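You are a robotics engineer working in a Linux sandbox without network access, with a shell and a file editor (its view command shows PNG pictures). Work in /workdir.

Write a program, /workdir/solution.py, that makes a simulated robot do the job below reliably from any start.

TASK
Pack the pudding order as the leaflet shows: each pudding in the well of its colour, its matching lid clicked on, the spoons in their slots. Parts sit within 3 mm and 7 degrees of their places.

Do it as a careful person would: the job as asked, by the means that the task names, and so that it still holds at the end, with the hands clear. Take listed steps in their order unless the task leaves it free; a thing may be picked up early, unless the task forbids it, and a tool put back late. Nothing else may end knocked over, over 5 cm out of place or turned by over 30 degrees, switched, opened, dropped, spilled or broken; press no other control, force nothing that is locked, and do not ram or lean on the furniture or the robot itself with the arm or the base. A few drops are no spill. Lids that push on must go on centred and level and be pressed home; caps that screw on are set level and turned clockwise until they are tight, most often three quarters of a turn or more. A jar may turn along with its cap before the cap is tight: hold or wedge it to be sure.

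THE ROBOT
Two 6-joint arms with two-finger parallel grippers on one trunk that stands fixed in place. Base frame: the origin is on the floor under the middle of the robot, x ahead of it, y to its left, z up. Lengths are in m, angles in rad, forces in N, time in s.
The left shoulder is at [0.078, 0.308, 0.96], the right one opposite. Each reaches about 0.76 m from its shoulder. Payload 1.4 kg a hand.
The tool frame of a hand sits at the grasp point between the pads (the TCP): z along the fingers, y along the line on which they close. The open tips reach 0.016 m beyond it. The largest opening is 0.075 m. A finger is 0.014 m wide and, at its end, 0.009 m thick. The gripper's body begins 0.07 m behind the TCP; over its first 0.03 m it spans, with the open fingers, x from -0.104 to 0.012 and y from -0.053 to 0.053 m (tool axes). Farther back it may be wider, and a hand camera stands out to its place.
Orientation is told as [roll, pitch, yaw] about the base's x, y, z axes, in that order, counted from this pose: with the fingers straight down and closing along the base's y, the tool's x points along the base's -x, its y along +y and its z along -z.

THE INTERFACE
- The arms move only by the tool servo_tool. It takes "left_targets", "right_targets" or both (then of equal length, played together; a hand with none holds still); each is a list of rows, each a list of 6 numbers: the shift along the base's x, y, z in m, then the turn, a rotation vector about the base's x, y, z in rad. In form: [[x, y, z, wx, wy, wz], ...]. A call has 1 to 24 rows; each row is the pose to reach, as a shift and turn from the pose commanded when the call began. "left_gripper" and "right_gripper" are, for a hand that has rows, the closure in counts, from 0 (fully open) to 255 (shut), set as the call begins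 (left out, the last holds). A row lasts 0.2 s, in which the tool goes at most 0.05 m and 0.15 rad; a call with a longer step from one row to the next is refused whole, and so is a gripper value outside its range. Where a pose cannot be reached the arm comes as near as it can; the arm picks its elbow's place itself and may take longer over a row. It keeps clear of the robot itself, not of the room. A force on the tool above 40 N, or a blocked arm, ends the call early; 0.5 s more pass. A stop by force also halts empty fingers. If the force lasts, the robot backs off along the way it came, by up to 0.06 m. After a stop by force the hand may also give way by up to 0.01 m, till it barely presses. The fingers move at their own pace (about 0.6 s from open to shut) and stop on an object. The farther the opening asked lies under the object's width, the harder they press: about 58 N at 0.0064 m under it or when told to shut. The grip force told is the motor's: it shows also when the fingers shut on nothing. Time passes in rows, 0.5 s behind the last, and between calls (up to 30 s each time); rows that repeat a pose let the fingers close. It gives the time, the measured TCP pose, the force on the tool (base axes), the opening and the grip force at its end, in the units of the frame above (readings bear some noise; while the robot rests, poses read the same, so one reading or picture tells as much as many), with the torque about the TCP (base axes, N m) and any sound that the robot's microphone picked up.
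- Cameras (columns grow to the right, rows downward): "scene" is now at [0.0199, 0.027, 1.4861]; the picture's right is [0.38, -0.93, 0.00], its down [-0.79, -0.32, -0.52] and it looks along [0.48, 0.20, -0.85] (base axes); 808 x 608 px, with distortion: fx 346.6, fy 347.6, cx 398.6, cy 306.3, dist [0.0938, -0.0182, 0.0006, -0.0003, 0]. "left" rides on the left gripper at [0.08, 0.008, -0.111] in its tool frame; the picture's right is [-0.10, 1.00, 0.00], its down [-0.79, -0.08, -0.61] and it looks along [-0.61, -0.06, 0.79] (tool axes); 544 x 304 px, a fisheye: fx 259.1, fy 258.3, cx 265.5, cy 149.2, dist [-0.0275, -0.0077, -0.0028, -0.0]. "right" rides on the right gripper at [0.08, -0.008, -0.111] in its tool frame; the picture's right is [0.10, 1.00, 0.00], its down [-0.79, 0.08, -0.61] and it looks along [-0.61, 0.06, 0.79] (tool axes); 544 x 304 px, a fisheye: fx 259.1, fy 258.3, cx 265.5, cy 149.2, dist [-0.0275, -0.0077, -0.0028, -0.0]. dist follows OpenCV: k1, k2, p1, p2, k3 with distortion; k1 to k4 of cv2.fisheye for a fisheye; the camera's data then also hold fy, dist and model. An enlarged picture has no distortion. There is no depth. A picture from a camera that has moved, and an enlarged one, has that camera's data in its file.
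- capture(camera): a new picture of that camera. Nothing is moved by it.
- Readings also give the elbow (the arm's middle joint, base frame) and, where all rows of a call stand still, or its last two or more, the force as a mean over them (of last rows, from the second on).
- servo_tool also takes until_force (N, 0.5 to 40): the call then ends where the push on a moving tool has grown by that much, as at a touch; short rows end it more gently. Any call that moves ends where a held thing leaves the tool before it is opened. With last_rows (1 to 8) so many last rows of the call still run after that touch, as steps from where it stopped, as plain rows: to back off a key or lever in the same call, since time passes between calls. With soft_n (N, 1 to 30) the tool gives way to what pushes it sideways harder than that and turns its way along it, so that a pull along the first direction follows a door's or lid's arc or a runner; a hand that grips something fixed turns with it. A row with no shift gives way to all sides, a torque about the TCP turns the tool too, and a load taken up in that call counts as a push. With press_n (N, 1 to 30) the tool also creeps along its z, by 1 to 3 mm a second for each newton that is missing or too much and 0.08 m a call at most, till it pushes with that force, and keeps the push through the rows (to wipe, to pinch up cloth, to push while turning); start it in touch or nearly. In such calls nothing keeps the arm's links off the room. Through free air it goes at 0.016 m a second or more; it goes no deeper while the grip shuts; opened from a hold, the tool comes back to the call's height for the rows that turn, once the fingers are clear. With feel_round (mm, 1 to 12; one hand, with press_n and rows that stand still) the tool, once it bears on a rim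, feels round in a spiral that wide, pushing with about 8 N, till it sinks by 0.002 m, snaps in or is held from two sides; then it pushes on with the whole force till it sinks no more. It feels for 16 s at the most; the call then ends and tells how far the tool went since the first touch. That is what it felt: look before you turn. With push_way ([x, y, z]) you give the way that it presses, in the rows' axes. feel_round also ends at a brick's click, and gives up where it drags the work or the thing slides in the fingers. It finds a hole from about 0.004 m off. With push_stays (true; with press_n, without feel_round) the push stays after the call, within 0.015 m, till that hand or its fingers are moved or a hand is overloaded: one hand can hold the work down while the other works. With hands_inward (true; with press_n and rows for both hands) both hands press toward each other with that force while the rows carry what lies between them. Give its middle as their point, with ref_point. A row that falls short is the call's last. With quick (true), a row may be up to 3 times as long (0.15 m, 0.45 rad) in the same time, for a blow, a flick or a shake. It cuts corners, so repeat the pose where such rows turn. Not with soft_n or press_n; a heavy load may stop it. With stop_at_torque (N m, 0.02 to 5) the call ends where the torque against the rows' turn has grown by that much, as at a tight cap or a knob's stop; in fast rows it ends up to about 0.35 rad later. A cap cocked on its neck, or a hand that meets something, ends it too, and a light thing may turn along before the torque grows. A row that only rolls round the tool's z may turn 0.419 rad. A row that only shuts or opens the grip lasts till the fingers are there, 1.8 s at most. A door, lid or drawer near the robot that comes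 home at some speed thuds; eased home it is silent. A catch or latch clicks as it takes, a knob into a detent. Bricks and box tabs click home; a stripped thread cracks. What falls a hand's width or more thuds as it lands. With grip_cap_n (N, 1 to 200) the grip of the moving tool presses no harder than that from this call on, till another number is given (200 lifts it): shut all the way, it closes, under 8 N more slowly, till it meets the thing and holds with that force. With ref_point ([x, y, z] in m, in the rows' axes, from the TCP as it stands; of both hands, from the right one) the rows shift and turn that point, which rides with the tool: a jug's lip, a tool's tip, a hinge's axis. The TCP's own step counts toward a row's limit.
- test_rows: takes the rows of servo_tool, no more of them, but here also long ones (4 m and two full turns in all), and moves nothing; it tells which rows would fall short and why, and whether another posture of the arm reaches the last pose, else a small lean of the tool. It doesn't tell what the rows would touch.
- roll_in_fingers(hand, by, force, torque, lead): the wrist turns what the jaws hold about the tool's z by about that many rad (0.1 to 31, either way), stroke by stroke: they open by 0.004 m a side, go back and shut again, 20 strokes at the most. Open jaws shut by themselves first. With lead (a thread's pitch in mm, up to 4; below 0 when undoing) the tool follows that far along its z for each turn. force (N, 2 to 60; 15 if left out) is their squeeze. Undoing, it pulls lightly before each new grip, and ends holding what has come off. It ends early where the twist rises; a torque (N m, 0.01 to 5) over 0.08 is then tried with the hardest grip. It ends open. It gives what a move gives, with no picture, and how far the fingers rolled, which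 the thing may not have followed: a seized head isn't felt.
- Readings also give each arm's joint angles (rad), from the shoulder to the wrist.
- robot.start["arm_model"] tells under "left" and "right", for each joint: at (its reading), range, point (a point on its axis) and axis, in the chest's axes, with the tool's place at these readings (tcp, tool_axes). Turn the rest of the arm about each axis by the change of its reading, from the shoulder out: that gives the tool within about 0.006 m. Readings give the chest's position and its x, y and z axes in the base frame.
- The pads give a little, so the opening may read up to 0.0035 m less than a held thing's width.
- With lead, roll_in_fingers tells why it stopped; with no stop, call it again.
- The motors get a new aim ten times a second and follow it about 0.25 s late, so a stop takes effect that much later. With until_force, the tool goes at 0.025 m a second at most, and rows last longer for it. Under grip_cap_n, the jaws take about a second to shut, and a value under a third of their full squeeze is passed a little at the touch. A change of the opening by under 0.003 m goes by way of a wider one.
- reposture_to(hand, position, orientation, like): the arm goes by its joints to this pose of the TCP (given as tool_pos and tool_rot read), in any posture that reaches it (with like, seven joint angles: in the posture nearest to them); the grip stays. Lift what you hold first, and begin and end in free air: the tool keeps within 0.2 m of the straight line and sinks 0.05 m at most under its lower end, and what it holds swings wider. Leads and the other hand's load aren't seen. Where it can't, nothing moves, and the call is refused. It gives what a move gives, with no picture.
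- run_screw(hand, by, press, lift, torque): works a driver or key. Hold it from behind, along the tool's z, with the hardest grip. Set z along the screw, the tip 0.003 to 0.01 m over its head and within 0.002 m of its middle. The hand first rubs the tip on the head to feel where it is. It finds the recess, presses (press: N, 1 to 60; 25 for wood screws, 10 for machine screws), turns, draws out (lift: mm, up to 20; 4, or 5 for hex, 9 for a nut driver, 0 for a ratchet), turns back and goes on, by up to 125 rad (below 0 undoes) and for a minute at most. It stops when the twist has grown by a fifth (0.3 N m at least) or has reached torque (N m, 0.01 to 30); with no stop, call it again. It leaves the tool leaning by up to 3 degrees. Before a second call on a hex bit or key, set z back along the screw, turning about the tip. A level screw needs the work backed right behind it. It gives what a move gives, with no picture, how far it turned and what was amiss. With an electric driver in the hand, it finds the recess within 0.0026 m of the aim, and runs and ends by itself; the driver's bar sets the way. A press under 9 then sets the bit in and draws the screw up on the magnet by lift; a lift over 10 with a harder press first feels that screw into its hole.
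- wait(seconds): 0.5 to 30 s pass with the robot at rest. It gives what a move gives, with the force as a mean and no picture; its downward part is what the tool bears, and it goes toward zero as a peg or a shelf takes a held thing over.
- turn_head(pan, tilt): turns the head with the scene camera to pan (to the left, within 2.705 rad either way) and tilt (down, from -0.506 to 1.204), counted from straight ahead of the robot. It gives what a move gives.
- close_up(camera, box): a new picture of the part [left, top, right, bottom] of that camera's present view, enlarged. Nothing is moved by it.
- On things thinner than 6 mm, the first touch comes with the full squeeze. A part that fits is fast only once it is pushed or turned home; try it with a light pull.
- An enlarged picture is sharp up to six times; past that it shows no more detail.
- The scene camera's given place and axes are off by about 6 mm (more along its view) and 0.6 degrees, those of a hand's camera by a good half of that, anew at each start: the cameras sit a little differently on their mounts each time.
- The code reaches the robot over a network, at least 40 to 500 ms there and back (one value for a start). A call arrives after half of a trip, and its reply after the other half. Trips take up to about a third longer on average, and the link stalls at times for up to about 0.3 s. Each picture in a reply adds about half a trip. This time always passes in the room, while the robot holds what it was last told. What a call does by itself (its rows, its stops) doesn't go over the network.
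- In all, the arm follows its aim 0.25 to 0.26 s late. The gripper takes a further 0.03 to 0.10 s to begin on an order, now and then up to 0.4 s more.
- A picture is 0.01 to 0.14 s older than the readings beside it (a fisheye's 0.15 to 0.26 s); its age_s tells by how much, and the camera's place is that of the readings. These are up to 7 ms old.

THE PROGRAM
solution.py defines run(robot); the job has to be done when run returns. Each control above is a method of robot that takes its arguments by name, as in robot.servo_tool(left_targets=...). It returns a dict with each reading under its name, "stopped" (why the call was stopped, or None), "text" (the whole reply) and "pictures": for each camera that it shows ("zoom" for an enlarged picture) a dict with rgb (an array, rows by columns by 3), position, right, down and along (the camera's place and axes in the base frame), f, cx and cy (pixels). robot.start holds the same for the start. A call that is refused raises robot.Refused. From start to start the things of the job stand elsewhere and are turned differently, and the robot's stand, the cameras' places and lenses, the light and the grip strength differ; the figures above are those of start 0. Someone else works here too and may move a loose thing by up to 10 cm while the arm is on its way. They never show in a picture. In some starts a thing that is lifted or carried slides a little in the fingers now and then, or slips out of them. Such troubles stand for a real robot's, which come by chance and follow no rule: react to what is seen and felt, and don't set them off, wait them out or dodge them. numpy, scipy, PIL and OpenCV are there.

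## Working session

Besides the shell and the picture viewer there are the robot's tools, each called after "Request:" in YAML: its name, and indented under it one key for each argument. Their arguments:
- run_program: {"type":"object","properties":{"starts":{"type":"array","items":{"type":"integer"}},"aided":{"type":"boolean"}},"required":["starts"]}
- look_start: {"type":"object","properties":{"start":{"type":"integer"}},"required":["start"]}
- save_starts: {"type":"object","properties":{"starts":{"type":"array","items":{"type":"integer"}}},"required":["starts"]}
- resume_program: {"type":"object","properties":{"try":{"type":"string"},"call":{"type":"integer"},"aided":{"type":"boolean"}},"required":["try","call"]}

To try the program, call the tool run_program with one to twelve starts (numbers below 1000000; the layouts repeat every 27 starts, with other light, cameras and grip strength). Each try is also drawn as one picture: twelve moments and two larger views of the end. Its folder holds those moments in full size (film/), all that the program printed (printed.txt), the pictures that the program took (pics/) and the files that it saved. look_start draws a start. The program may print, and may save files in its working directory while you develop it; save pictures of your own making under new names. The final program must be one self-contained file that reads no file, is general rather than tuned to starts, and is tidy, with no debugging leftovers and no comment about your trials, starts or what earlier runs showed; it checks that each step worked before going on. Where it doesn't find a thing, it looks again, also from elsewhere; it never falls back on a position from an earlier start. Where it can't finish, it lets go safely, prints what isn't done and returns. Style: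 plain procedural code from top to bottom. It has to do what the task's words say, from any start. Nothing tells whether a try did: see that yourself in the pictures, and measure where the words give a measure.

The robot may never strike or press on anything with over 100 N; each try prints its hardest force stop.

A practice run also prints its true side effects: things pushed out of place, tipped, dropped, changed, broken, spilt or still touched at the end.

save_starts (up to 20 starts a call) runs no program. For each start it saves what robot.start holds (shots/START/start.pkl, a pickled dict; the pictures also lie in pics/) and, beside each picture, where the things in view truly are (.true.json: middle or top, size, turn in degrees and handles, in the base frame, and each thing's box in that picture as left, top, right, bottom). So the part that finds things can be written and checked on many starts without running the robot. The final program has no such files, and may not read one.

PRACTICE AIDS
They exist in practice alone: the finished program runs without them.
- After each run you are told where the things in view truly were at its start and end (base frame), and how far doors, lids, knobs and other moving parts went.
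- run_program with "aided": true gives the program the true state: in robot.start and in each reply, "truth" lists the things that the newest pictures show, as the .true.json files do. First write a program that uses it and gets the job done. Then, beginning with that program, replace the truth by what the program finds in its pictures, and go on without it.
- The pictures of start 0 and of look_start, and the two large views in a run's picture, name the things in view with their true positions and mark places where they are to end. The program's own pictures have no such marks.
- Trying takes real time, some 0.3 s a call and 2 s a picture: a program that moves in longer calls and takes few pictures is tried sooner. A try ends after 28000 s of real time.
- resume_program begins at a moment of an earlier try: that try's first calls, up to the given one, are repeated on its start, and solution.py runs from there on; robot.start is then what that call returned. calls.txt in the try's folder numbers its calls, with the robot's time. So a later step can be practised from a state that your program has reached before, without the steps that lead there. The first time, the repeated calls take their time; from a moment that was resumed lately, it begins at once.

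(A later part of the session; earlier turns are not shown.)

```bash
cd /workdir; cat src/30_see.py src/35_arm.py
```

```text
# ---------------------------------------------------------------- pictures

def camera_pose(picture):
    return squared_up(pose_of(picture["position"], np.array([picture["right"], picture["down"], picture["along"]]).T))


def close_up(robot, world, camera, points):
    """An enlarged picture that takes in these points, as far as the camera can see them."""
    lens, name = robot.start["pictures"][camera], ("camera", camera)
    size, centre = np.array(lens["rgb"].shape[1::-1]), np.array([lens["cx"], lens["cy"]])
    local = seen_from(world["poses"][name], points)
    flat = np.clip(local[:, :2] / np.maximum(local[:, 2:], 0.01), -1.4, 1.4)

    def raw_pixels(spots):
        radius = length(spots)
        bent = np.arctan(radius) if lens["model"] == "fisheye" else radius
        bent = bent * (1 + lens["dist"][0] * bent ** 2 + lens["dist"][1] * bent ** 4)
        return centre + lens["f"] * unit(spots) * bent[:, None]

    low, high = flat.min(0), flat.max(0)
    aim, half = (low + high) / 2, np.maximum((high - low) / 2, 0.1)
    if camera != "scene":
        # A hand's close-up is a square as wide as its box, so a wider box also sees farther up and down.
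        aim[1] = np.clip(aim[1], -0.5, 0.5)
        half = np.array([max(half[0], aim[1] - low[1], high[1] - aim[1]), 0.08])
    corners = raw_pixels(aim + half * np.array([(-1, -1), (1, -1), (1, 1), (-1, 1)]))
    box = np.r_[np.clip(corners.min(0), 0, size - 24), np.clip(corners.max(0), 24, size)]
    picture = robot.close_up(camera=camera, box=box.round().astype(int).tolist())["pictures"]["zoom"]
    return {"camera": name, "given": camera_pose(picture), "f": picture["f"],
            "centre": np.array([picture["cx"], picture["cy"]]),
            "image": cv2.GaussianBlur(picture["rgb"].astype(np.float32) + 8, (0, 0), 0.8)}


def ball(centre, radius):
    return centre + radius * np.vstack([np.eye(3), -np.eye(3)])


def project(poses, view, points):
    local = seen_from(poses[view["camera"]], points)
    return view["f"] * local[..., :2] / np.maximum(local[..., 2:], 1e-3) + view["centre"]


def in_picture(view, pixels, border=4):
    return ((pixels > border) & (pixels < np.array(view["image"].shape[1::-1]) - 1 - border)).all(-1)


def colours_at(view, pixels):
    pixels = pixels.astype(np.float32)
    return cv2.remap(view["image"], pixels[..., 0], pixels[..., 1], cv2.INTER_LINEAR, borderMode=cv2.BORDER_REPLICATE)


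def unobstructed(poses, view, points, owner=None):
    """Which points no known thing hides from the camera."""
    rays = poses[view["camera"]][:3, 3] - points
    at_deck_level = points + rays * np.clip((DECK_Z - 0.002 - points[:, 2:]) / np.maximum(rays[:, 2:], 1e-3), 0, 1)
    far, rays, free = length(rays), unit(rays), distance_to("deck", at_deck_level) > 0
    for name in named(poses, *PARTS, "well", "slot", "stand", "finger"):
        if name == owner and name[0] != "well":
            continue
        offsets = middle(poses, name) - points
        radius = {"finger": 0.075, "slot": 0.021, "stand": 0.02, "well": 0.036}.get(name[0], 0.048)
        closest = np.clip((offsets * rays).sum(1), 0, far)
        near = free & (length(offsets - rays * closest[:, None]) < radius)
        if near.any():
            steps = closest[near, None] + np.arange(-radius, radius, 0.0025)
            steps = np.clip(steps, 0.005 if name == owner else 0.001, far[near, None])
            passed = points[near, None] + steps[..., None] * rays[near, None]
            free[near] = ~blocks_view(name, seen_from(poses[name], passed)).any(1)
    return free


def visible_edges(poses, view, name):
    edges = edges_of(name)
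    to_camera = seen_from(poses[name], poses[view["camera"]][:3, 3]) - edges[:, 0]
    edges = edges[((edges[:, 2] * to_camera).sum(1) > 0) & ((edges[:, 3] * to_camera).sum(1) <= 0)
                  & (np.abs((edges[:, 1] * unit(to_camera)).sum(1)) < 0.97)]
    edges = edges[in_picture(view, project(poses, view, placed(poses[name], edges[:, 0])))]
    return edges[unobstructed(poses, view, placed(poses[name], edges[:, 0]), name)]


def edges_in_picture(poses, view, name, edges):
    """The pixels of edge samples, and the unit normals that point to their left."""
    pixels = project(poses, view, placed(poses[name], edges[:, 0]))
    along = unit(project(poses, view, placed(poses[name], edges[:, 0] + 1e-4 * edges[:, 1])) - pixels)
    return pixels, along[:, ::-1] * (1, -1)


def contrast(steps, cues):
    """How well colour steps (samples, ..., 3) speak for an edge: best if they follow the samples' cues."""
    anyway = np.where(cues.any(1), 0.35, 0.7).reshape(-1, *[1] * (steps.ndim - 2))
    return np.maximum(np.einsum("n...c,nc->n...", steps, cues), anyway * length(steps))


# ---------------------------------------------------------------- fitting
# A mover is a group of things that may be off together, by about so much along and about a frame's axes.
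# A match ties edge samples of one thing to the places where one view may show them: for each sample a
# pixel, a normal, and a few offsets along that normal, each with a merit from 0 to 1.


def mover(names, frame, shift, tilt):
    return {"names": list(names), "frame": squared_up(frame), "moved": np.zeros(6),
            "sigma": np.r_[np.ones(3) * shift, np.ones(3) * tilt]}


def on_board_mover(poses, names, shift, yaw=1e-4):
    return mover(names, pose_of(middle(poses, names[0])), (shift, shift, 0.0002), (0.002, 0.002, yaw))


def nearby_edges(poses, view, name, reach):
    """Match each visible sample to the best edges that lie within that distance of it."""
    edges = visible_edges(poses, view, name)
    if not len(edges):
        return []
    pixels, normals = edges_in_picture(poses, view, name, edges)
    scale = view["f"] / seen_from(poses[view["camera"]], placed(poses[name], edges[:, 0]))[:, 2].mean()
    grain = max(1.0, 0.0003 * scale)
    count = max(6, int(2 * reach * scale / grain)) + 2
    offsets = np.arange(-count, count + 1) / 2
    line = pixels[:, None] + grain * offsets[:, None] * normals[:, None]
    profile = sum(colours_at(view, line + slide * grain * normals[:, None, ::-1] * (1, -1)) for slide in (-1.5, 0, 1.5))
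    strength = contrast(2 * (profile[:, 2:] - profile[:, :-2]) / (profile[:, 2:] + profile[:, :-2] + 60), edges[:, 4])
    before, here, after = strength[:, :-2], strength[:, 1:-1], strength[:, 2:]
    merits = np.where((here >= before) & (here > after), np.tanh(np.maximum(here - 0.012, 0) / 0.06), 0)
    offsets = offsets[2:-2] + (0.25 * (before - after) / np.minimum(before - 2 * here + after, -1e-6)).clip(-0.5, 0.5)
    best = np.arange(len(edges))[:, None], np.argsort(-merits)[:, :5]
    return [{"view": view, "name": name, "points": edges[:, 0], "pixels": pixels, "normals": normals / grain,
             "offsets": offsets[best], "merits": merits[best]}]


def swept_edges(poses, view, names, span):
    """Match these things' edges as one pattern, which may lie up to span away across the line of sight."""
    shown = {name: visible_edges(poses, view, name) for name in names}
    stride = 1 + sum(map(len, shown.values())) // 220
    shown = {name: edges[::stride] for name, edges in shown.items() if len(edges)}
    if not shown:
        return []
    points = np.vstack([placed(poses[name], edges[:, 0]) for name, edges in shown.items()])
    cues = np.vstack([edges[:, 4] for edges in shown.values()]).astype(np.float32)

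    # Look at the pattern square on, at one pixel a millimetre.
    eye = poses[view["camera"]]
    sight = unit(seen_from(eye, points)).mean(0)
    distance = np.median(length(points - eye[:3, 3]))
    aimed = turn(unit(np.cross(UP, sight)) * np.arccos(unit(sight)[2]))
    frontal = {"camera": "frontal", "f": 1000 * distance, "centre": np.zeros(2)}
    posed = {**poses, "frontal": eye @ pose_of(axes=aimed)}
    spots, normals = map(np.vstack, zip(*(edges_in_picture(posed, frontal, *item) for item in shown.items())))

    def original(pixels):
        rays = np.dstack([pixels, np.full(pixels.shape[:2], frontal["f"])]) @ aimed.T
        return view["f"] * rays[..., :2] / np.maximum(rays[..., 2:], 1) + view["centre"]

    steps = int(1000 * span)
    spots = np.clip(spots, -400, 400)
    corner = np.floor(1.2 * spots.min(0).clip(max=0) - steps - 0.2 * np.abs(spots).max() - 2)
    size = 1.2 * spots.max(0).clip(min=0) + steps + 0.2 * np.abs(spots).max() + 3 - corner
    grid = np.dstack(np.meshgrid(np.arange(size[0]), np.arange(size[1]))) + corner
    smooth = {"image": cv2.GaussianBlur(view["image"], (0, 0), 0.5 * view["f"] / frontal["f"])}
    image = cv2.GaussianBlur(np.log(colours_at(smooth, original(grid))), (0, 0), 0.8)
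    slopes = [np.lib.stride_tricks.sliding_window_view(slope, (2 * steps + 1, 2 * steps + 1), (0, 1))
              for slope in np.gradient(image, axis=(1, 0))]
    shifts = np.arange(-steps, steps + 1)
    likely = 1 - 0.2 * (shifts ** 2 + shifts[:, None] ** 2) / steps ** 2

    # A wide pattern is also tried a little turned, nearer and farther.
    extent = np.sqrt((spots ** 2).sum(1).mean())
    count = min(2, int(extent * span / distance / 3))
    variants = np.arange(-count, count + 1) * 0.2 * span / distance / max(count, 1)
    best = (-np.inf,)
    for roll, scale in itertools.product(2 * variants, 1 + variants):
        tried = scale * spots @ turn(UP * roll)[:2, :2]
        columns, rows = np.clip(np.round(tried - corner - steps).astype(int), 0, np.array(slopes[0].shape[1::-1]) - 1).T
        across = sum(slope[rows, columns] * normal[:, None, None, None]
                     for slope, normal in zip(slopes, normals.T.astype(np.float32)))
        score = np.tanh(contrast(np.moveaxis(across, 1, -1), cues) / 0.04).mean(0) * likely
        row, column = np.unravel_index(score.argmax(), score.shape)
        best = max(best, (score.max(), (tried + (shifts[column], shifts[row])).tolist()))
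    targets = np.split(original(np.array([best[1]]))[0], np.cumsum([len(edges) for edges in shown.values()]))
    return [{"view": view, "name": name, "points": edges[:, 0], "pixels": pixels, "normals": np.tile(way, (len(edges), 1)),
             "offsets": np.zeros((len(edges), 1)), "merits": np.full((len(edges), 1), 0.1)}
            for (name, edges), pixels in zip(shown.items(), targets) for way in np.eye(2)]


def misfits(poses, movers, match):
    """How far a match's samples lie from their edges, and how that changes as each mover goes by one sigma."""
    view, normals = match["view"], match["normals"]
    points = placed(poses[match["name"]], match["points"])
    local = seen_from(poses[view["camera"]], points)
    errors = ((project(poses, view, points) - match["pixels"]) * normals).sum(1)[:, None] - match["offsets"]
    pulls = view["f"] / local[:, 2:] * np.c_[normals, -(normals * local[:, :2]).sum(1) / local[:, 2]]
    pulls = pulls @ poses[view["camera"]][:3, :3].T
    slopes = np.zeros((len(points), len(movers), 6))
    for number, one in enumerate(movers):
        if moves(one, match):
            axes, origin = one["frame"][:3, :3], one["frame"][:3, 3]
            slopes[:, number] = moves(one, match) * np.c_[pulls @ axes, np.cross(points - origin, pulls) @ axes] * one["sigma"]
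    return errors, slopes.reshape(len(points), -1), match["merits"]


def moves(one, match):
    return (match["name"] in one["names"]) - (match["view"]["camera"] in one["names"])


def settle(poses, movers, matches, tolerances, tries=1):
    """Move the movers, as little as their sigmas suggest, so that the matches agree. Edges that run close
    together are easily mistaken for each other, so the best of several tries from scattered guesses counts."""
    rows = [misfits(poses, movers, match) for match in matches if any(moves(one, match) for one in movers)]
    if not rows:
        return
    errors, slopes, merits = map(np.vstack, zip(*rows))
    moved, prior = np.concatenate([one["moved"] for one in movers]), np.eye(slopes.shape[1])
    scatter = np.linalg.cholesky(np.linalg.inv(prior / 2 + slopes.T @ slopes / len(slopes) / 36))
    steps = np.random.default_rng(0).normal(size=(tries, len(moved))) @ scatter.T * (np.arange(tries) > 0)[:, None]
    for tolerance in tolerances:
        off = errors + (steps @ slopes.T)[..., None]
        agreement = merits / (1 + (off / tolerance) ** 2) ** 2
        weights = (agreement * (agreement == agreement.max(2, keepdims=True))) / 4
        normal = prior + (slopes.T * weights.sum(2)[:, None]) @ slopes
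        steps -= np.linalg.solve(normal, ((weights * off).sum(2) @ slopes + steps + moved)[..., None])[..., 0]
    best = steps[(agreement.max(2).sum(1) / 4 - ((steps + moved) ** 2).sum(1) / 2).argmax()]
    for one, step in zip(movers, best.reshape(-1, 6)):
        frame = one["frame"] @ pose_of((step * one["sigma"])[:3], turn((step * one["sigma"])[3:]))
        for name in one["names"]:
            poses[name] = frame @ inverse(one["frame"]) @ poses[name]
        one["frame"], one["moved"] = frame, one["moved"] + step


def fit(poses, views, names, movers, sweeps=()):
    """Fit these things to the views. Each sweep (view, names, span) first finds some of them roughly.
    Gives the new poses and, for each camera and thing, how many edge samples should show and how many do."""
    def matched(reach):
        return [match for view in views for name in names for match in nearby_edges(poses, view, name, reach)]

    poses, rough = dict(poses), []
    for view, group, span in sweeps:
        rough = [match for match in rough if match["view"] is not view or match["name"] not in group]
        rough += swept_edges(poses, view, group, span)
        for _ in range(2):
            settle(poses, movers, rough, [np.inf])
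    for reach, tries in ((0.007, 120), (0.0035, 40)):
        matches = matched(reach)
        for one in movers:
            settle(poses, [one], matches, (6, 4, 3, 2, 1.5, 1.5), tries)
    matches = matched(0.0012)
    for _ in range(2):
        settle(poses, movers, matches, (2, 1.5, 1.5))
    support = {(view["camera"][1], name): np.zeros(2) for view in views for name in names}
    for match in matches:
        errors, _, merits = misfits(poses, movers, match)
        support[match["view"]["camera"][1], match["name"]] += len(merits), ((np.abs(errors) < 1.2) & (merits > 0)).any(1).sum()
    return poses, support


def backing(support, camera, names):
    """The share of these things' edge samples that a camera confirmed; small samples count for less."""
    expected, confirmed = sum((support.get((camera, name), 0) for name in names), np.zeros(2))
    return confirmed / max(expected, 0.5 * expected + 12)


# ---------------------------------------------------------------- the arms and their errors

def arm_posture(arm, tools):
    """For an array of tool poses: the joint angles, the reach that is left over, and each joint's axis and place."""
    tool_x, tool_z = tools[:, :3, 0], tools[:, :3, 2]
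    wrist = tools[:, :3, 3] + tools[:, :3, :3] @ WRIST_IN_TOOL
    outward = unit((wrist - ARM_BASE[arm]) * (1, 1, 0))
    sideways = np.cross(UP, outward)

    def raised(angle):
        return np.sin(angle)[:, None] * outward + np.cos(angle)[:, None] * UP

    pitch = np.arctan2((tool_z * outward).sum(1), tool_z[:, 2]) % (2 * np.pi)
    swing = np.arcsin(np.clip((tool_z * sideways).sum(1), -1, 1))
    unrolled = raised(pitch + np.pi / 2)
    roll = np.arctan2((tool_x * np.cross(tool_z, unrolled)).sum(1), (tool_x * unrolled).sum(1))
    near_end, far_end = ARM_BASE[arm] + SHOULDER_OUT * outward, wrist - WRIST_LINK * raised(pitch)
    span = far_end - near_end
    bend = np.arccos(np.clip((length(span) ** 2 - UPPER_ARM ** 2 - FOREARM ** 2) / (2 * UPPER_ARM * FOREARM), -1, 1))
    shoulder = (np.arctan2((span * outward).sum(1), span[:, 2])
                - np.arctan2(FOREARM * np.sin(bend), UPPER_ARM + FOREARM * np.cos(bend)))
    elbow = bend + 0.24
    return {"joints": np.c_[np.arctan2(outward[:, 1], outward[:, 0]), shoulder, elbow, pitch - shoulder - elbow, swing, roll],
            "spare": UPPER_ARM + FOREARM - length(span),
            "axes": np.stack(np.broadcast_arrays(UP, sideways, sideways, sideways, unrolled, tool_z), 1),
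            "places": np.stack(np.broadcast_arrays(ARM_BASE[arm], near_end, near_end + UPPER_ARM * raised(shoulder),
                                                   far_end, wrist, wrist), 1)}


def error_modes(arm, tools):
    """Twists of the tool, each of a likely size, that come from an offset in a joint, the hand or the base.
    The position reads truest where the arm rests, so the shifts from a joint's offset count from there."""
    tools = np.concatenate([tools, [pose_of(ARM_BASE[arm] + RESTING_PLACE, POINTING_DOWN)]])
    posture = arm_posture(arm, tools)
    axes = posture["axes"] * JOINT_DOUBT[:, None]
    shifts = np.cross(axes, tools[:, None, :3, 3] - posture["places"])
    modes = np.zeros((len(tools), 12, 6))
    modes[:, :6] = np.dstack([shifts - shifts[-1], axes])
    modes[:, 6:9, 3:] = 0.012 * tools[:, :3, :3].transpose(0, 2, 1)
    modes[:, 9:, :3] = 0.005 * np.eye(3)
    return modes[:-1]


def trust_in_last_look(hand, readings):
    apart = (length(readings[:, :3, 3] - hand["seen at"][:3, 3]) / 0.25) ** 2
    return np.exp(-apart - ((readings[:, :3, :3] - hand["seen at"][:3, :3]) ** 2).sum((1, 2)) / 3)


def reading_error(world, arm, readings):
    """The twists that lead from readings to true poses: a model fitted to all looks, plus the last one's rest."""
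    hand = world[arm]
    return (np.linalg.solve(hand["normal"], hand["pull"]) @ error_modes(arm, readings)
            + trust_in_last_look(hand, readings)[:, None] * hand["rest"])


def reading_for(world, arm, tools):
    return nudged(tools, -reading_error(world, arm, tools))


def learn_error(world, arm, true_pose):
    hand = world[arm]
    error, modes = twist_between(hand["reading"], true_pose), error_modes(arm, hand["reading"][None])[0]
    weighted = modes / np.repeat([0.003, 0.008], 3) ** 2
    hand["normal"], hand["pull"] = hand["normal"] + weighted @ modes.T, hand["pull"] + weighted @ error
    hand["rest"], hand["seen at"] = error - np.linalg.solve(hand["normal"], hand["pull"]) @ modes, hand["reading"]


def doubt(world, arm):
    """How far off the hand's estimated pose may be: a shift and a turn."""
    hand = world[arm]
    modes = error_modes(arm, hand["reading"][None])[0]
    spread = np.sqrt(np.diag(modes.T @ np.linalg.solve(hand["normal"], modes))).reshape(2, 3).max(1)
    return np.hypot(spread, np.array([0.005, 0.012]) * (1 - 0.6 * trust_in_last_look(hand, hand["reading"][None])))


def fingers(arm):
    return [("finger", (arm, side)) for side in (1, -1)]


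def refresh(world):
    """Put the hands, and all that rides on them, where the readings say they truly are."""
    poses = world["poses"]
    for arm in ARMS:
        hand = world[arm]
        tool = nudged(hand["reading"], reading_error(world, arm, hand["reading"][None])[0])
        poses["hand", arm], poses["camera", arm] = tool, tool @ hand["mount"]
        for name in fingers(arm):
            poses[name] = tool @ pose_of([0, name[1][1] * max(hand["opening"], 0.003) / 2, 0])
        if hand["holds"]:
            poses[hand["holds"]] = tool @ hand["grip"]


def read_pose(reply, arm):
    axes = Rotation.from_euler("xyz", reply[arm + "_tool_rot"]).as_matrix() @ POINTING_DOWN
    return pose_of(reply[arm + "_tool_pos"], axes)


def take_readings(world, reply):
    for arm in ARMS:
        world[arm].update(reading=read_pose(reply, arm), opening=reply[arm + "_gripper_width"])
    refresh(world)


def forget(world, name):
    """Note that a part is not where it was thought to be."""
    world["poses"].pop(name, None)
    world["holder"].pop(name, None)
    world["done"].discard(name)


def new_world(start):
    """All that is known of the room. "holder" tells what a part sits in or on."""
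    world = {"poses": {("deck", "robot"): np.eye(4), ("camera", "scene"): camera_pose(start["pictures"]["scene"])},
             "holder": {}, "done": set(), "snapped": set(), "failed": [], "scene error": np.eye(4)}
    for arm in ARMS:
        mount = inverse(read_pose(start, arm)) @ camera_pose(start["pictures"][arm])
        world[arm] = {"given mount": mount, "mount": mount, "calibrated": False, "normal": np.eye(12),
                      "pull": np.zeros(12), "rest": np.zeros(6), "seen at": np.eye(4), "holds": None, "grip": None}
    take_readings(world, start)
    return world
```

```bash
cd /workdir; cat src/40_find.py src/50_plan.py
```

```text
# ---------------------------------------------------------------- finding things

CONFIRMED, CLEAR = 0.6, 0.8


class Setback(Exception):
    """A step did not work out; the job goes on from a fresh look."""


def take_view(robot, world, camera, points):
    view = close_up(robot, world, camera, points)
    if camera == "scene":
        world["poses"]["camera", "scene"] = view["given"] @ world["scene error"]
    else:
        world[camera]["reading"] = view["given"] @ inverse(world[camera]["given mount"])
        refresh(world)
    return view


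def carrier_poses(plate):
    return {PLATE: plate, **{("well", flavour): plate @ pose_of([*place, 0]) for flavour, place in WELLS.items()},
            **{("slot", number): plate @ pose_of([*place, 0]) for number, place in enumerate(SLOTS)}}


def board_poses(board):
    return {BOARD: board, **{("stand", number): board @ pose_of([*place, 0]) for number, place in enumerate(STANDS)}}


def packed(world):
    """The parts that sit in the carrier."""
    return [name for name, holder in world["holder"].items() if holder and holder[0] in HOME.values()]


def carrier_guesses(poses, view):
    """Places where four spots differ from the middle between them as the wells' colours do from the pulp."""
    cell, hub = 0.004, np.mean(list(WELLS.values()), 0)
    points = np.dstack(np.broadcast_arrays(*np.meshgrid(np.arange(0.1, 0.9, cell), np.arange(-0.7, 0.7, cell)), BOARD_Z + FLOOR))
    pixels = project(poses, view, points)
    colours, seen = cv2.GaussianBlur(np.log(colours_at(view, pixels)), (0, 0), 1.2), in_picture(view, pixels)
    guesses = []
    for yaw in np.radians(np.arange(-180, 180, 8)):
        misfit = np.where(seen, 0.0, np.inf)
        for flavour, place in WELLS.items():
            step = np.round(turn(UP * yaw)[:2, :2] @ (place - hub) / cell).astype(int)
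            off = np.roll(colours, -step, (1, 0)) - colours - np.subtract(COLOURS["well", flavour], COLOURS[PLATE])
            misfit += ((off - 0.6 * off.mean(2, keepdims=True)) ** 2).sum(2)
        centre = points.reshape(-1, 3)[misfit.argmin()]
        guesses.append((misfit.min(), pose_of([*centre[:2], BOARD_Z]) @ spin(yaw) @ pose_of([*-hub, 0])))
    return [pose for _, pose in sorted(guesses, key=lambda guess: guess[0])[:4]]


def fit_carrier(world, view, guess, span):
    """Fit the carrier and the scene camera's error to a view; keep them if the picture bears them out."""
    poses = {**carrier_poses(guess), **world["poses"]}
    group = named(poses, *CARRIER) + packed(world)
    poses.update({name: guess @ inverse(poses[PLATE]) @ poses[name] for name in group})
    movers = [on_board_mover(poses, group, 0.03, 0.1), mover([view["camera"]], poses[view["camera"]], 0.007, 0.008)]
    poses, support = fit(poses, [view], group, movers, [(view, group, span)] + [(view, group, 0.015)] * (span > 0.05))
    if backing(support, "scene", group) < 0.7:
        return False
    world["poses"].update(poses)
    world["scene error"] = inverse(view["given"]) @ poses[view["camera"]]
    return True


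def find_carrier(robot, world):
    """Find the carrier by its colours or, if it has been moved, around its last place."""
    poses = world["poses"]
    for pan in (None, 0.4, -0.4, 0.0):
        if pan is not None:
            robot.turn_head(pan=pan, tilt=1.0)
        view = take_view(robot, world, "scene", placed(poses["camera", "scene"], [(-0.7, -0.5, 1), (0.7, 0.5, 1)]))
        guesses = [(guess, 0.025) for guess in carrier_guesses(poses, view)]
        guesses += [(poses[PLATE] @ spin(yaw), 0.11) for yaw in (0, 0.2, -0.2, 0.4, -0.4) if PLATE in poses]
        if any(fit_carrier(world, view, *guess) for guess in guesses):
            view = take_view(robot, world, "scene", ball(middle(poses, PLATE), 0.16))
            if fit_carrier(world, view, poses[PLATE], 0.01):
                return poses.update(board_poses(poses.get(BOARD, poses[PLATE])))
    raise Setback("the carrier is not found")


def hues(colours):
    red, green, blue = np.moveaxis(np.asarray(colours), -1, 0)
    return np.stack([red - green, (red + green) / 2 - blue, 0.13 * (red + green + blue)], -1)


def board_grid(poses, cell):
    """A grid of points on the board, and which of them lie clear of the carrier."""
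    xs, ys = np.meshgrid(np.arange(*BOARD_X, cell), np.arange(*BOARD_Y, cell))
    points = placed(poses[BOARD], np.dstack([xs, ys, 0 * xs]))
    return points, distance_to("plate", seen_from(poses[PLATE], points) + UP * FLOOR) > 0


def has_flavour(poses, view, points, flavour):
    """At which points of a grid the view shows a flavour's colour, judged against the colour of the board."""
    grid, bare = board_grid(poses, 0.008)
    pixels = project(poses, view, grid)
    board = np.log(colours_at(view, pixels))[bare & in_picture(view, pixels)]
    if len(board) < 50:
        return np.zeros(points.shape[:2], bool)
    white, pixels = np.median(board[board.sum(1) >= np.median(board.sum(1))], 0), project(poses, view, points)
    hue, samples = hues(np.log(colours_at(view, pixels)) - white), named(COLOURS, "cup", "lid")
    likeness = unit(hue) @ unit(hues([COLOURS[name] for name in samples])).T
    return ((np.array([name[1] for name in samples])[likeness.argmax(2)] == flavour)
            & (likeness.max(2) > 0.85) & (length(hue) > 0.22) & in_picture(view, pixels))


def coloured_spots(poses, view, flavour):
    """The middles of the largest patches of a flavour's colour on the board that no known thing accounts for."""
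    cell = 0.002
    points, mask = board_grid(poses, cell)
    mask &= has_flavour(poses, view, points, flavour)
    mask[mask] = unobstructed(poses, view, points[mask])
    mask = cv2.morphologyEx(np.pad(mask, 2).astype(np.uint8), cv2.MORPH_CLOSE, np.ones((3, 3)))
    depth, spots = cv2.distanceTransform(mask, cv2.DIST_L2, 3)[2:-2, 2:-2] * cell, []
    while depth.max() > 0.007 and len(spots) < 8:
        spots.append(points.reshape(-1, 3)[depth.argmax()])
        depth[length(points - spots[-1]) < 0.045] = 0
    return spots


def colour_is_right(poses, view, name):
    """Whether most of what shows of a cup's or lid's top has the colour of its flavour."""
    points = placed(poses[name], [(x, y, 0.92 * HEIGHT[name[0]]) for radius in (0.008, 0.016) for x, y in outline(radius, count=16)])
    points = points[in_picture(view, project(poses, view, points)) & unobstructed(poses, view, points, name)]
    return len(points) > 3 and has_flavour(poses, view, points[None], name[1]).mean() > 0.5


def likely_sites(world, view, name):
    """Where a missing part may be: on a spot of its colour, or in a free holder that takes it."""
    poses, (kind, label) = world["poses"], name
    eye, holders = poses[view["camera"]][:3, 3], {"spoon": named(poses, "stand", "slot"), "cup": named(poses, "well")}
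    return ([site_on_board(spot + (eye - spot) * 0.7 * HEIGHT[kind] / (eye[2] - spot[2]))
             for spot in (coloured_spots(poses, view, label) if kind != "spoon" else ())]
            + [site_in(poses, holder) for holder in holders.get(kind, {("cup", label)} & world["done"])
               if holder not in world["holder"].values()])


def seek(world, views, name):
    """Try a missing part at each likely site, and note it at the one that the views bear out best."""
    poses, best = world["poses"], 0.7
    for view, site in [(view, site) for view in views for site in likely_sites(world, view, name)]:
        tried, loose = {**poses, name: site["pose"]}, not site["holder"]
        movers = [on_board_mover(tried, [name], 0.03) if loose else part_mover(tried, name, site["holder"], True),
                  mover([view["camera"]], poses[view["camera"]], 0.003 if loose else 0.001, 1e-4)]
        tried, support = fit(tried, [view], [name], movers, [(view, [name], 0.03)] * loose)
        share = backing(support, view["camera"][1], [name])
        if share > best and (name[0] == "spoon" or colour_is_right(tried, view, name)):
            best, poses[name], world["holder"][name] = share, tried[name], site["holder"]
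        if best > 0.9:
            break


def part_mover(poses, name, holder, may_sit_high=False):
    """A mover for a part or stand that may be a little off its known pose."""
    if holder is None:
        return on_board_mover(poses, [name], 0.001 if name[0] == "stand" else 0.004)
    if holder[0] == "hand":
        return mover([name], poses[holder], (0.004, 0.002, 0.004), (0.015, 0.06, 0.015))
    return mover([name], poses[name], (0.001, 0.001, 0.003 if may_sit_high else 0.0005), 0.02)


def part_movers(world, names, target=None):
    return [part_mover(world["poses"], name, world["holder"].get(name), name == target) for name in named(names, "stand", *PARTS)]


def adopt(world, poses, support, cameras, names):
    """Keep the fitted poses of the things that a camera confirmed, and tell which these are."""
    confirmed = [name for name in names if max(backing(support, camera, [name]) for camera in cameras) > CONFIRMED]
    world["poses"].update({name: poses[name] for name in confirmed})
    return confirmed


def survey(robot, world):
    """Check the whole board with the scene camera, and seek what is plainly gone. Gives the parts that are seen."""
    poses, camera = world["poses"], ("camera", "scene")
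    halves = [[(x, y, z) for x in BOARD_X for y in (end, -0.1 * end) for z in (0, 0.06)] for end in BOARD_Y]
    for _ in range(3):
        if BOARD in poses:
            views = [take_view(robot, world, "scene", placed(poses[BOARD], half)) for half in halves]
            names, group = named(poses, *CARRIER, "stand", *PARTS), named(poses, *CARRIER) + packed(world)
            movers = [mover([camera], poses[camera], 0.003, 0.004), on_board_mover(poses, group, 0.002, 0.01)]
            fitted, support = fit(poses, views, names, movers + part_movers(world, names))
            if backing(support, "scene", group) > 0.7:
                break
        find_carrier(robot, world)
    else:
        raise Setback("the carrier is not seen clearly")
    poses.update({name: fitted[name] for name in [camera, *group]})
    world["scene error"] = inverse(views[0]["given"]) @ poses[camera]
    seen = adopt(world, fitted, support, ["scene"], named(names, "stand", *PARTS))
    for name in named(names, *PARTS):
        if support["scene", name][0] > 30 and backing(support, "scene", [name]) < (0.35 if name in world["done"] else 0.5):
            forget(world, name)
    missing = [name for name in ORDER if name not in poses]
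    for name in sorted(missing, key=lambda part: part[0]) * 2:
        if name not in poses:
            seek(world, views, name)
    return seen + [name for name in missing if name in poses]


def calibrate_mount(robot, world, arm):
    """Find where the hand's camera truly sits from the outline of the open fingertips."""
    poses, hand, tips = world["poses"], world[arm], fingers(arm)
    view = take_view(robot, world, arm, np.vstack([ball(poses[name][:3, 3], 0.03) for name in tips]))
    near = {name: poses[name] for name in [view["camera"], *tips]}
    near, support = fit(near, [view], tips, [mover([view["camera"]], near[view["camera"]], 0.004, 0.005)], [(view, tips, 0.014)])
    if min(backing(support, arm, [name]) for name in tips) > 0.7:
        hand["mount"] = inverse(poses["hand", arm]) @ near[view["camera"]]
        refresh(world)


def look(robot, world, arm, points, target=None):
    """Fit the hand, what it holds and the things around these points. Gives the things that were confirmed."""
    hand, held, poses = world[arm], [world[arm]["holds"]] * bool(world[arm]["holds"]), world["poses"]
    around = [name for name in named(poses, *CARRIER, "stand", *PARTS)
              if name not in held and length(middle(poses, name) - np.mean(points, 0)) < 0.25]
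    others = [name for name in around if name != target]
    riding = [("hand", arm), ("camera", arm), *fingers(arm), *held]
    # The hand's camera sees a spoon edge on, and little of the board when the hand is nearly level.
    with_scene = named([target, *held] if target else held, "spoon") or poses["hand", arm][2, 2] > -0.65
    best = (-np.inf,)
    for shift, tilt in np.outer((1, 3), doubt(world, arm)):
        span = min(0.05, 2 * (shift + 0.2 * tilt))
        views = [take_view(robot, world, arm, np.vstack([ball(point, span) for point in points]))]
        if with_scene:
            views.append(take_view(robot, world, "scene", ball(np.mean(points, 0), 0.09)))
        sweeps = [(view, around, reach) for view, reach in zip(views, (span, 0.005))] + [(view, held, 0.012) for view in views]
        if target in named(around, *PARTS) and world["holder"][target] is None:
            sweeps.append((views[0], [target], 0.012))
        for count in sorted({0, len(views), len(sweeps)}, reverse=True):
            movers = [mover(riding, poses["hand", arm], shift, tilt), mover([("camera", "scene")], poses["camera", "scene"], 0.002, 0.003)]
            fitted, support = fit(poses, views, around + held, movers + part_movers(world, around + held, target), sweeps[:count])
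            best = max(best, (sum(found - 0.5 * sought for sought, found in support.values()), fitted, support), key=lambda one: one[0])
            if min(backing(support, arm, group) for group in (around, held or around, [target] if target else around)) > CLEAR:
                break
        _, fitted, support = best
        if max(backing(support, arm, others), backing(support, arm, around)) > CONFIRMED:
            learn_error(world, arm, fitted["hand", arm])
            confirmed = adopt(world, fitted, support, [arm, "scene"], around + held)
            if hand["holds"] in confirmed:
                hand["grip"] = inverse(fitted["hand", arm]) @ fitted[hand["holds"]]
            refresh(world)
            return confirmed
    return []


# ---------------------------------------------------------------- reach and clearance

def strain(world, arm, tools):
    """0 for poses well within the arm's range, rising to 1 at its limits and above 1 beyond them."""
    posture = arm_posture(arm, reading_for(world, arm, tools))
    slack = np.minimum(posture["joints"] - JOINT_LOW, JOINT_HIGH - posture["joints"]).min(1)
    return np.maximum(0, np.maximum(1 - (posture["spare"] + 0.002) / 0.03, 1 - slack / 0.2))


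def hand_spheres(opening):
    """The hand as spheres in the tool frame: x, y, z, radius, and 1 for those that may skim the board."""
    plate = [(-0.005, 0.016), (-0.013, 0.008), (-0.021, 0), (-0.029, -0.008), (-0.037, -0.016), (-0.045, -0.025),
             (-0.056, -0.033), (-0.067, -0.04), (-0.085, -0.046), (-0.104, -0.052), (-0.008, -0.002),
             (-0.014, -0.017), (-0.027, -0.032)] + [(0.006, z) for z in (0.016, 0.004, -0.01, -0.025, -0.04, -0.056)]
    spheres = [(x, side * (opening / 2 + thickness), z, 0, z > -0.012)
               for x, z in plate for side in (1, -1) for thickness in (0, max(0.009, 0.007 - 0.36 * z))]
    spheres += [(x, y, -0.076, 0.015, 0) for x in (-0.09, -0.06, -0.03, -0.003) for y in (-0.04, 0, 0.04)]
    spheres += [(-0.044, 0, z, radius, 0) for z, radius in ((-0.115, 0.034), (-0.16, 0.036), (-0.21, 0.05))]
    spheres += [(x, 0, -0.111, 0.012, 0) for x in (0.025, 0.05)] + [(0.078, y, -0.111, 0.016, 0) for y in (0.008, -0.008)]
    return np.array(spheres)


def part_spheres(kind, grip):
    if kind == "spoon":
        spheres = [(0, 0, z, 0.005, 0) for z in np.arange(0.005, 0.07, 0.012)] + [(0, 0, 0.081, 0.012, 0)]
    else:
        rings = [(0.016, 0.007), (0.019, 0.03), (0.021, 0.054)] if kind == "cup" else [(0.024, 0.007)]
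        spheres = [(x, y, z, 0.007, 0) for radius, z in rings for x, y in outline(radius, count=12)]
    spheres = np.array(spheres)
    return np.c_[placed(grip, spheres[:, :3]), spheres[:, 3:]]


def clearance(poses, tools, spheres, without=()):
    """For each tool pose, the least gap between these spheres and the room, counted up to 0.05."""
    points = tools[:, None, :3, 3] + spheres[:, :3] @ tools[:, :3, :3].transpose(0, 2, 1)
    height = points[..., 2] - BOARD_Z
    gaps = np.where((spheres[:, 4] > 0) & (height > 0), 0.05, height)
    if BOARD in poses:
        gaps = np.minimum(gaps, LEAFLET_X + 0.3 * height - seen_from(poses[BOARD], points)[..., 0])
    for name in named(poses, "deck", *CARRIER, "stand", *PARTS):
        near = length(points - middle(poses, name)) < {"deck": np.inf, "plate": 0.2}.get(name[0], 0.11)
        if name not in without and near.any():
            gaps[near] = np.minimum(gaps[near], distance_to(name[0], seen_from(poses[name], points[near])))
    return np.minimum((gaps - spheres[:, 3]).min(1), 0.05)


# ---------------------------------------------------------------- grasps
# A station is how one arm, with one grasp, works at a site.

PICK_MARGIN, PUT_MARGIN = 0.011, 0.006
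REGRASP_COST = 6


@functools.cache
def grasps(kind):
    """Ways to hold a part: the tool's pose in the part's frame, the width held, a cost and the squeeze."""
    choices = []

    def add(point, yaw, degrees, width, cost, force=LIGHT_GRIP):
        tool = pose_of(point, tool_axes(yaw, np.radians(degrees)))
        choices.append({"tool": tool, "width": width, "cost": cost, "force": force})

    if kind == "cup":
        for degrees in (-30, -15, 0, 12, 22, 32, 42, 50, 58, 65):
            add([0, 0, 0.048 + 0.004 * (degrees > 45)], 0, degrees, 0.053, ((degrees - 15) / 30) ** 2, FULL_GRIP)
        for short, degrees in itertools.product((0.007, 0.013, 0.018, 0.022), (60, 65, 69, 72)):
            width = 2 * np.sqrt(0.0265 ** 2 - max(0, short - 0.016) ** 2)
            add([-short, 0, 0.054 + 0.016 * np.cos(np.radians(degrees))], 0, degrees, width, 2 + 0.01 * (1000 * short) ** 2)
    if kind == "lid":
        for degrees in (-25, -18, -10, 0, 10, 18, 25, 32, 40, 50):
            corner = tool_axes(0, np.radians(degrees)) @ [0.006 if degrees >= 0 else -0.005, 0, 0.016]
            ahead = np.copysign(0.0055 * (1 - abs(degrees) / 50), degrees)
            add(np.array([-ahead, 0, 0.003]) - corner, 0, degrees, 0.06, ((degrees - 10) / 25) ** 2, FULL_GRIP)
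    if kind == "spoon":
        for degrees in (-20, -10, 0, 10, 20, 30, 40, 50, 58, 65, 71, 77):
            short = 0.007 + 0.005 * (degrees > 70)
            point = np.array([0, 0, 0.079]) - tool_axes(np.pi / 2, np.radians(degrees)) @ [-0.001, 0, short]
            add(point, np.pi / 2, degrees, 0.003, ((degrees - 10) / 35) ** 2)
        for degrees, skew in [*itertools.product((45, 60, 70), (0, -0.15, 0.15)), *itertools.product([78], np.linspace(-0.4, 0.4, 9))]:
            add([0, 0, 0.08] - tool_axes(skew, np.radians(degrees)) @ UP * 0.009, skew, degrees, 0.022, 10 + 40 * skew ** 2)
    return choices


def opening_for(grasp, margin):
    return min(FULL_OPENING, grasp["width"] + 2 * margin)


def depth_in(holder):
    """How far a part must rise to come free of its holder."""
    return {"stand": 0.028, "slot": 0.028, "well": 0.024, "cup": 0.007}[holder[0]] if holder else 0.0


def stations(world, poses, name, site, margin):
    """The best station at a site for each arm and grasp, among the turns that the part's symmetry allows."""
    kind, found = name[0], []
    without = [name, site["holder"], ("well", name[1]) if site["holder"] else None]
    for arm in ARMS:
        if kind == "spoon":
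            spins = [0, np.pi]
        else:
            outward = (site["pose"][:3, 3] - ARM_BASE[arm]) @ site["pose"][:3, :3]
            spins = np.arctan2(outward[1], outward[0]) + np.radians(np.arange(-180, 180, 15))
        frames = np.array([site["pose"] @ spin(angle) for angle in spins])
        for grasp in grasps(kind):
            spheres = hand_spheres(opening_for(grasp, margin))

            def rate(tools, shifts):
                tried = np.concatenate([shifted(tools, shift) for shift in shifts])
                load = strain(world, arm, tried).reshape(len(shifts), -1).max(0)
                gap = np.zeros(len(tools))
                if (load < 1).any():
                    gaps = clearance(poses, tried[np.tile(load < 1, len(shifts))], spheres, without)
                    gap[load < 1] = gaps.reshape(len(shifts), -1).min(0)
                costs = 5 * load ** 3 + 200 * np.maximum(0, load - 0.75) ** 2 + 8 * np.maximum(0, 1 - gap / 0.016) ** 2
                return np.where(gap > 0.001, costs, np.inf)

            tools = frames @ grasp["tool"]
            joints = arm_posture(arm, tools)["joints"]
            costs = rate(tools, [0 * UP, (depth_in(site["holder"]) + 0.012) * UP])
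            costs += 0.15 * joints[:, 5] ** 2 + 0.5 * joints[:, 4] ** 2
            best = {"cost": np.inf}
            for number in np.argsort(costs)[:4]:
                if costs[number] < best["cost"]:
                    back = -tools[number, :3, 2]
                    ways = np.array([UP, unit(UP + back), back])
                    extra = 0.5 * rate(tools[[number] * 3], [0.02 * ways, 0.045 * ways]) + (0, 0.05, 0.1)
                    if costs[number] + extra.min() < best["cost"]:
                        best = {"cost": costs[number] + extra.min(), "arm": arm, "grasp": grasp, "site": site,
                                "turn": spin(spins[number]), "way": ways[extra.argmin()]}
            best["cost"] += 0.5 * world["failed"].count((name, arm, id(grasp)))
            found.append(best)
    return found


def best_transfer(name, picks, puts):
    """The cheapest arm and grasp that serve at both sites."""
    costs = [pick["cost"] + put["cost"] + grasp["cost"] for pick, put, grasp in zip(picks, puts, grasps(name[0]) * 2)]
    number = int(np.argmin(costs))
    return {"cost": costs[number], "name": name, "pick": picks[number], "put": puts[number]}


def site_of(world, name):
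    return {"pose": world["poses"][name], "holder": world["holder"][name]}


def next_spoon(world, spoons, slots):
    """The spoon and slot that come first in the cheapest order of filling these slots."""
    def scene(waiting, filled):
        poses = {name: pose for name, pose in world["poses"].items() if name not in spoons or name in waiting}
        return {**poses, **{("spoon", slot): site_in(poses, slot)["pose"] for slot in filled}}

    @functools.cache
    def picks(spoon, waiting):
        return stations(world, scene(waiting, ()), spoon, site_of(world, spoon), PICK_MARGIN)

    @functools.cache
    def puts(slot, filled):
        return stations(world, scene((), filled), ("spoon", None), site_in(world["poses"], slot), PUT_MARGIN)

    @functools.cache
    def cheapest(waiting, free):
        options = [(0.0, None, None)] * (not waiting or not free)
        for spoon, slot in itertools.product(waiting, free):
            beside = tuple(other for other in waiting if length(middle(world["poses"], other) - middle(world["poses"], spoon)) < 0.2)
            first = best_transfer(spoon, picks(spoon, beside), puts(slot, tuple(other for other in slots if other not in free)))
            rest = cheapest(tuple(other for other in waiting if other != spoon), tuple(other for other in free if other != slot))
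            options.append((min(first["cost"], 100 + len(waiting)) + rest[0], spoon, slot))
        return min(options, key=lambda option: option[0])

    return cheapest(tuple(spoons), tuple(slots))[1:]


def spare_sites(world, name):
    """Places to set a part down on the way: empty stands for a spoon, else the roomiest spots on the board."""
    poses = world["poses"]
    if name[0] == "spoon":
        return [site_in(poses, stand) for stand in named(poses, "stand") if stand not in world["holder"].values()]
    xs, ys = (np.arange(low + 0.045, high - 0.045, 0.01) for low, high in (BOARD_X, BOARD_Y))
    spots = placed(poses[BOARD], [(x, y, 0.005) for x in xs for y in ys])
    room = np.min([distance_to(other[0], seen_from(poses[other], spots))
                   for other in named(poses, "deck", "plate", "stand", *PARTS)], 0)
    sites = []
    while room.max() > 0.045 and len(sites) < 10:
        sites.append(site_on_board(spots[room.argmax()]))
        room[length(spots - spots[room.argmax()]) < 0.07] = 0
    return sites


def plan_transfer(world, name, holder):
    """The next transfer that brings a part to this holder. It may only take the part to a spare site from which
    another grasp or the other arm does better, or take a loose part out of the way."""
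    poses = world["poses"]

    def picks(part, scene):
        return stations(world, scene, part, site_of(world, part), PICK_MARGIN)

    def picking_cost(scene):
        return min(pick["cost"] + grasp["cost"] for pick, grasp in zip(picks(name, scene), grasps(name[0]) * 2))

    own, puts = picks(name, poses), stations(world, poses, name, site_in(poses, holder), PUT_MARGIN)
    best = best_transfer(name, own, puts)
    for site in spare_sites(world, name) if best["cost"] > REGRASP_COST else ():
        there = stations(world, poses, name, site, PICK_MARGIN)
        first = best_transfer(name, own, there)
        first["cost"] += REGRASP_COST + best_transfer(name, there, puts)["cost"]
        best = min(best, first, key=lambda plan: plan["cost"])
    for other in named(poses, "cup", "lid") if best["cost"] > REGRASP_COST else ():
        if other == name or world["holder"][other] or length(middle(poses, other) - middle(poses, name)) > 0.25:
            continue
        bar = picking_cost(poses) - REGRASP_COST
        if picking_cost({key: pose for key, pose in poses.items() if key != other}) < bar:
            aside, options = picks(other, poses), []
            for site in spare_sites(world, other):
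                first = best_transfer(other, aside, stations(world, poses, other, site, PICK_MARGIN))
                options.append({**first, "cost": first["cost"] + picking_cost({**poses, other: site["pose"]})})
            return min((plan for plan in options if plan["cost"] < bar), key=lambda plan: plan["cost"], default=best)
    return best
```

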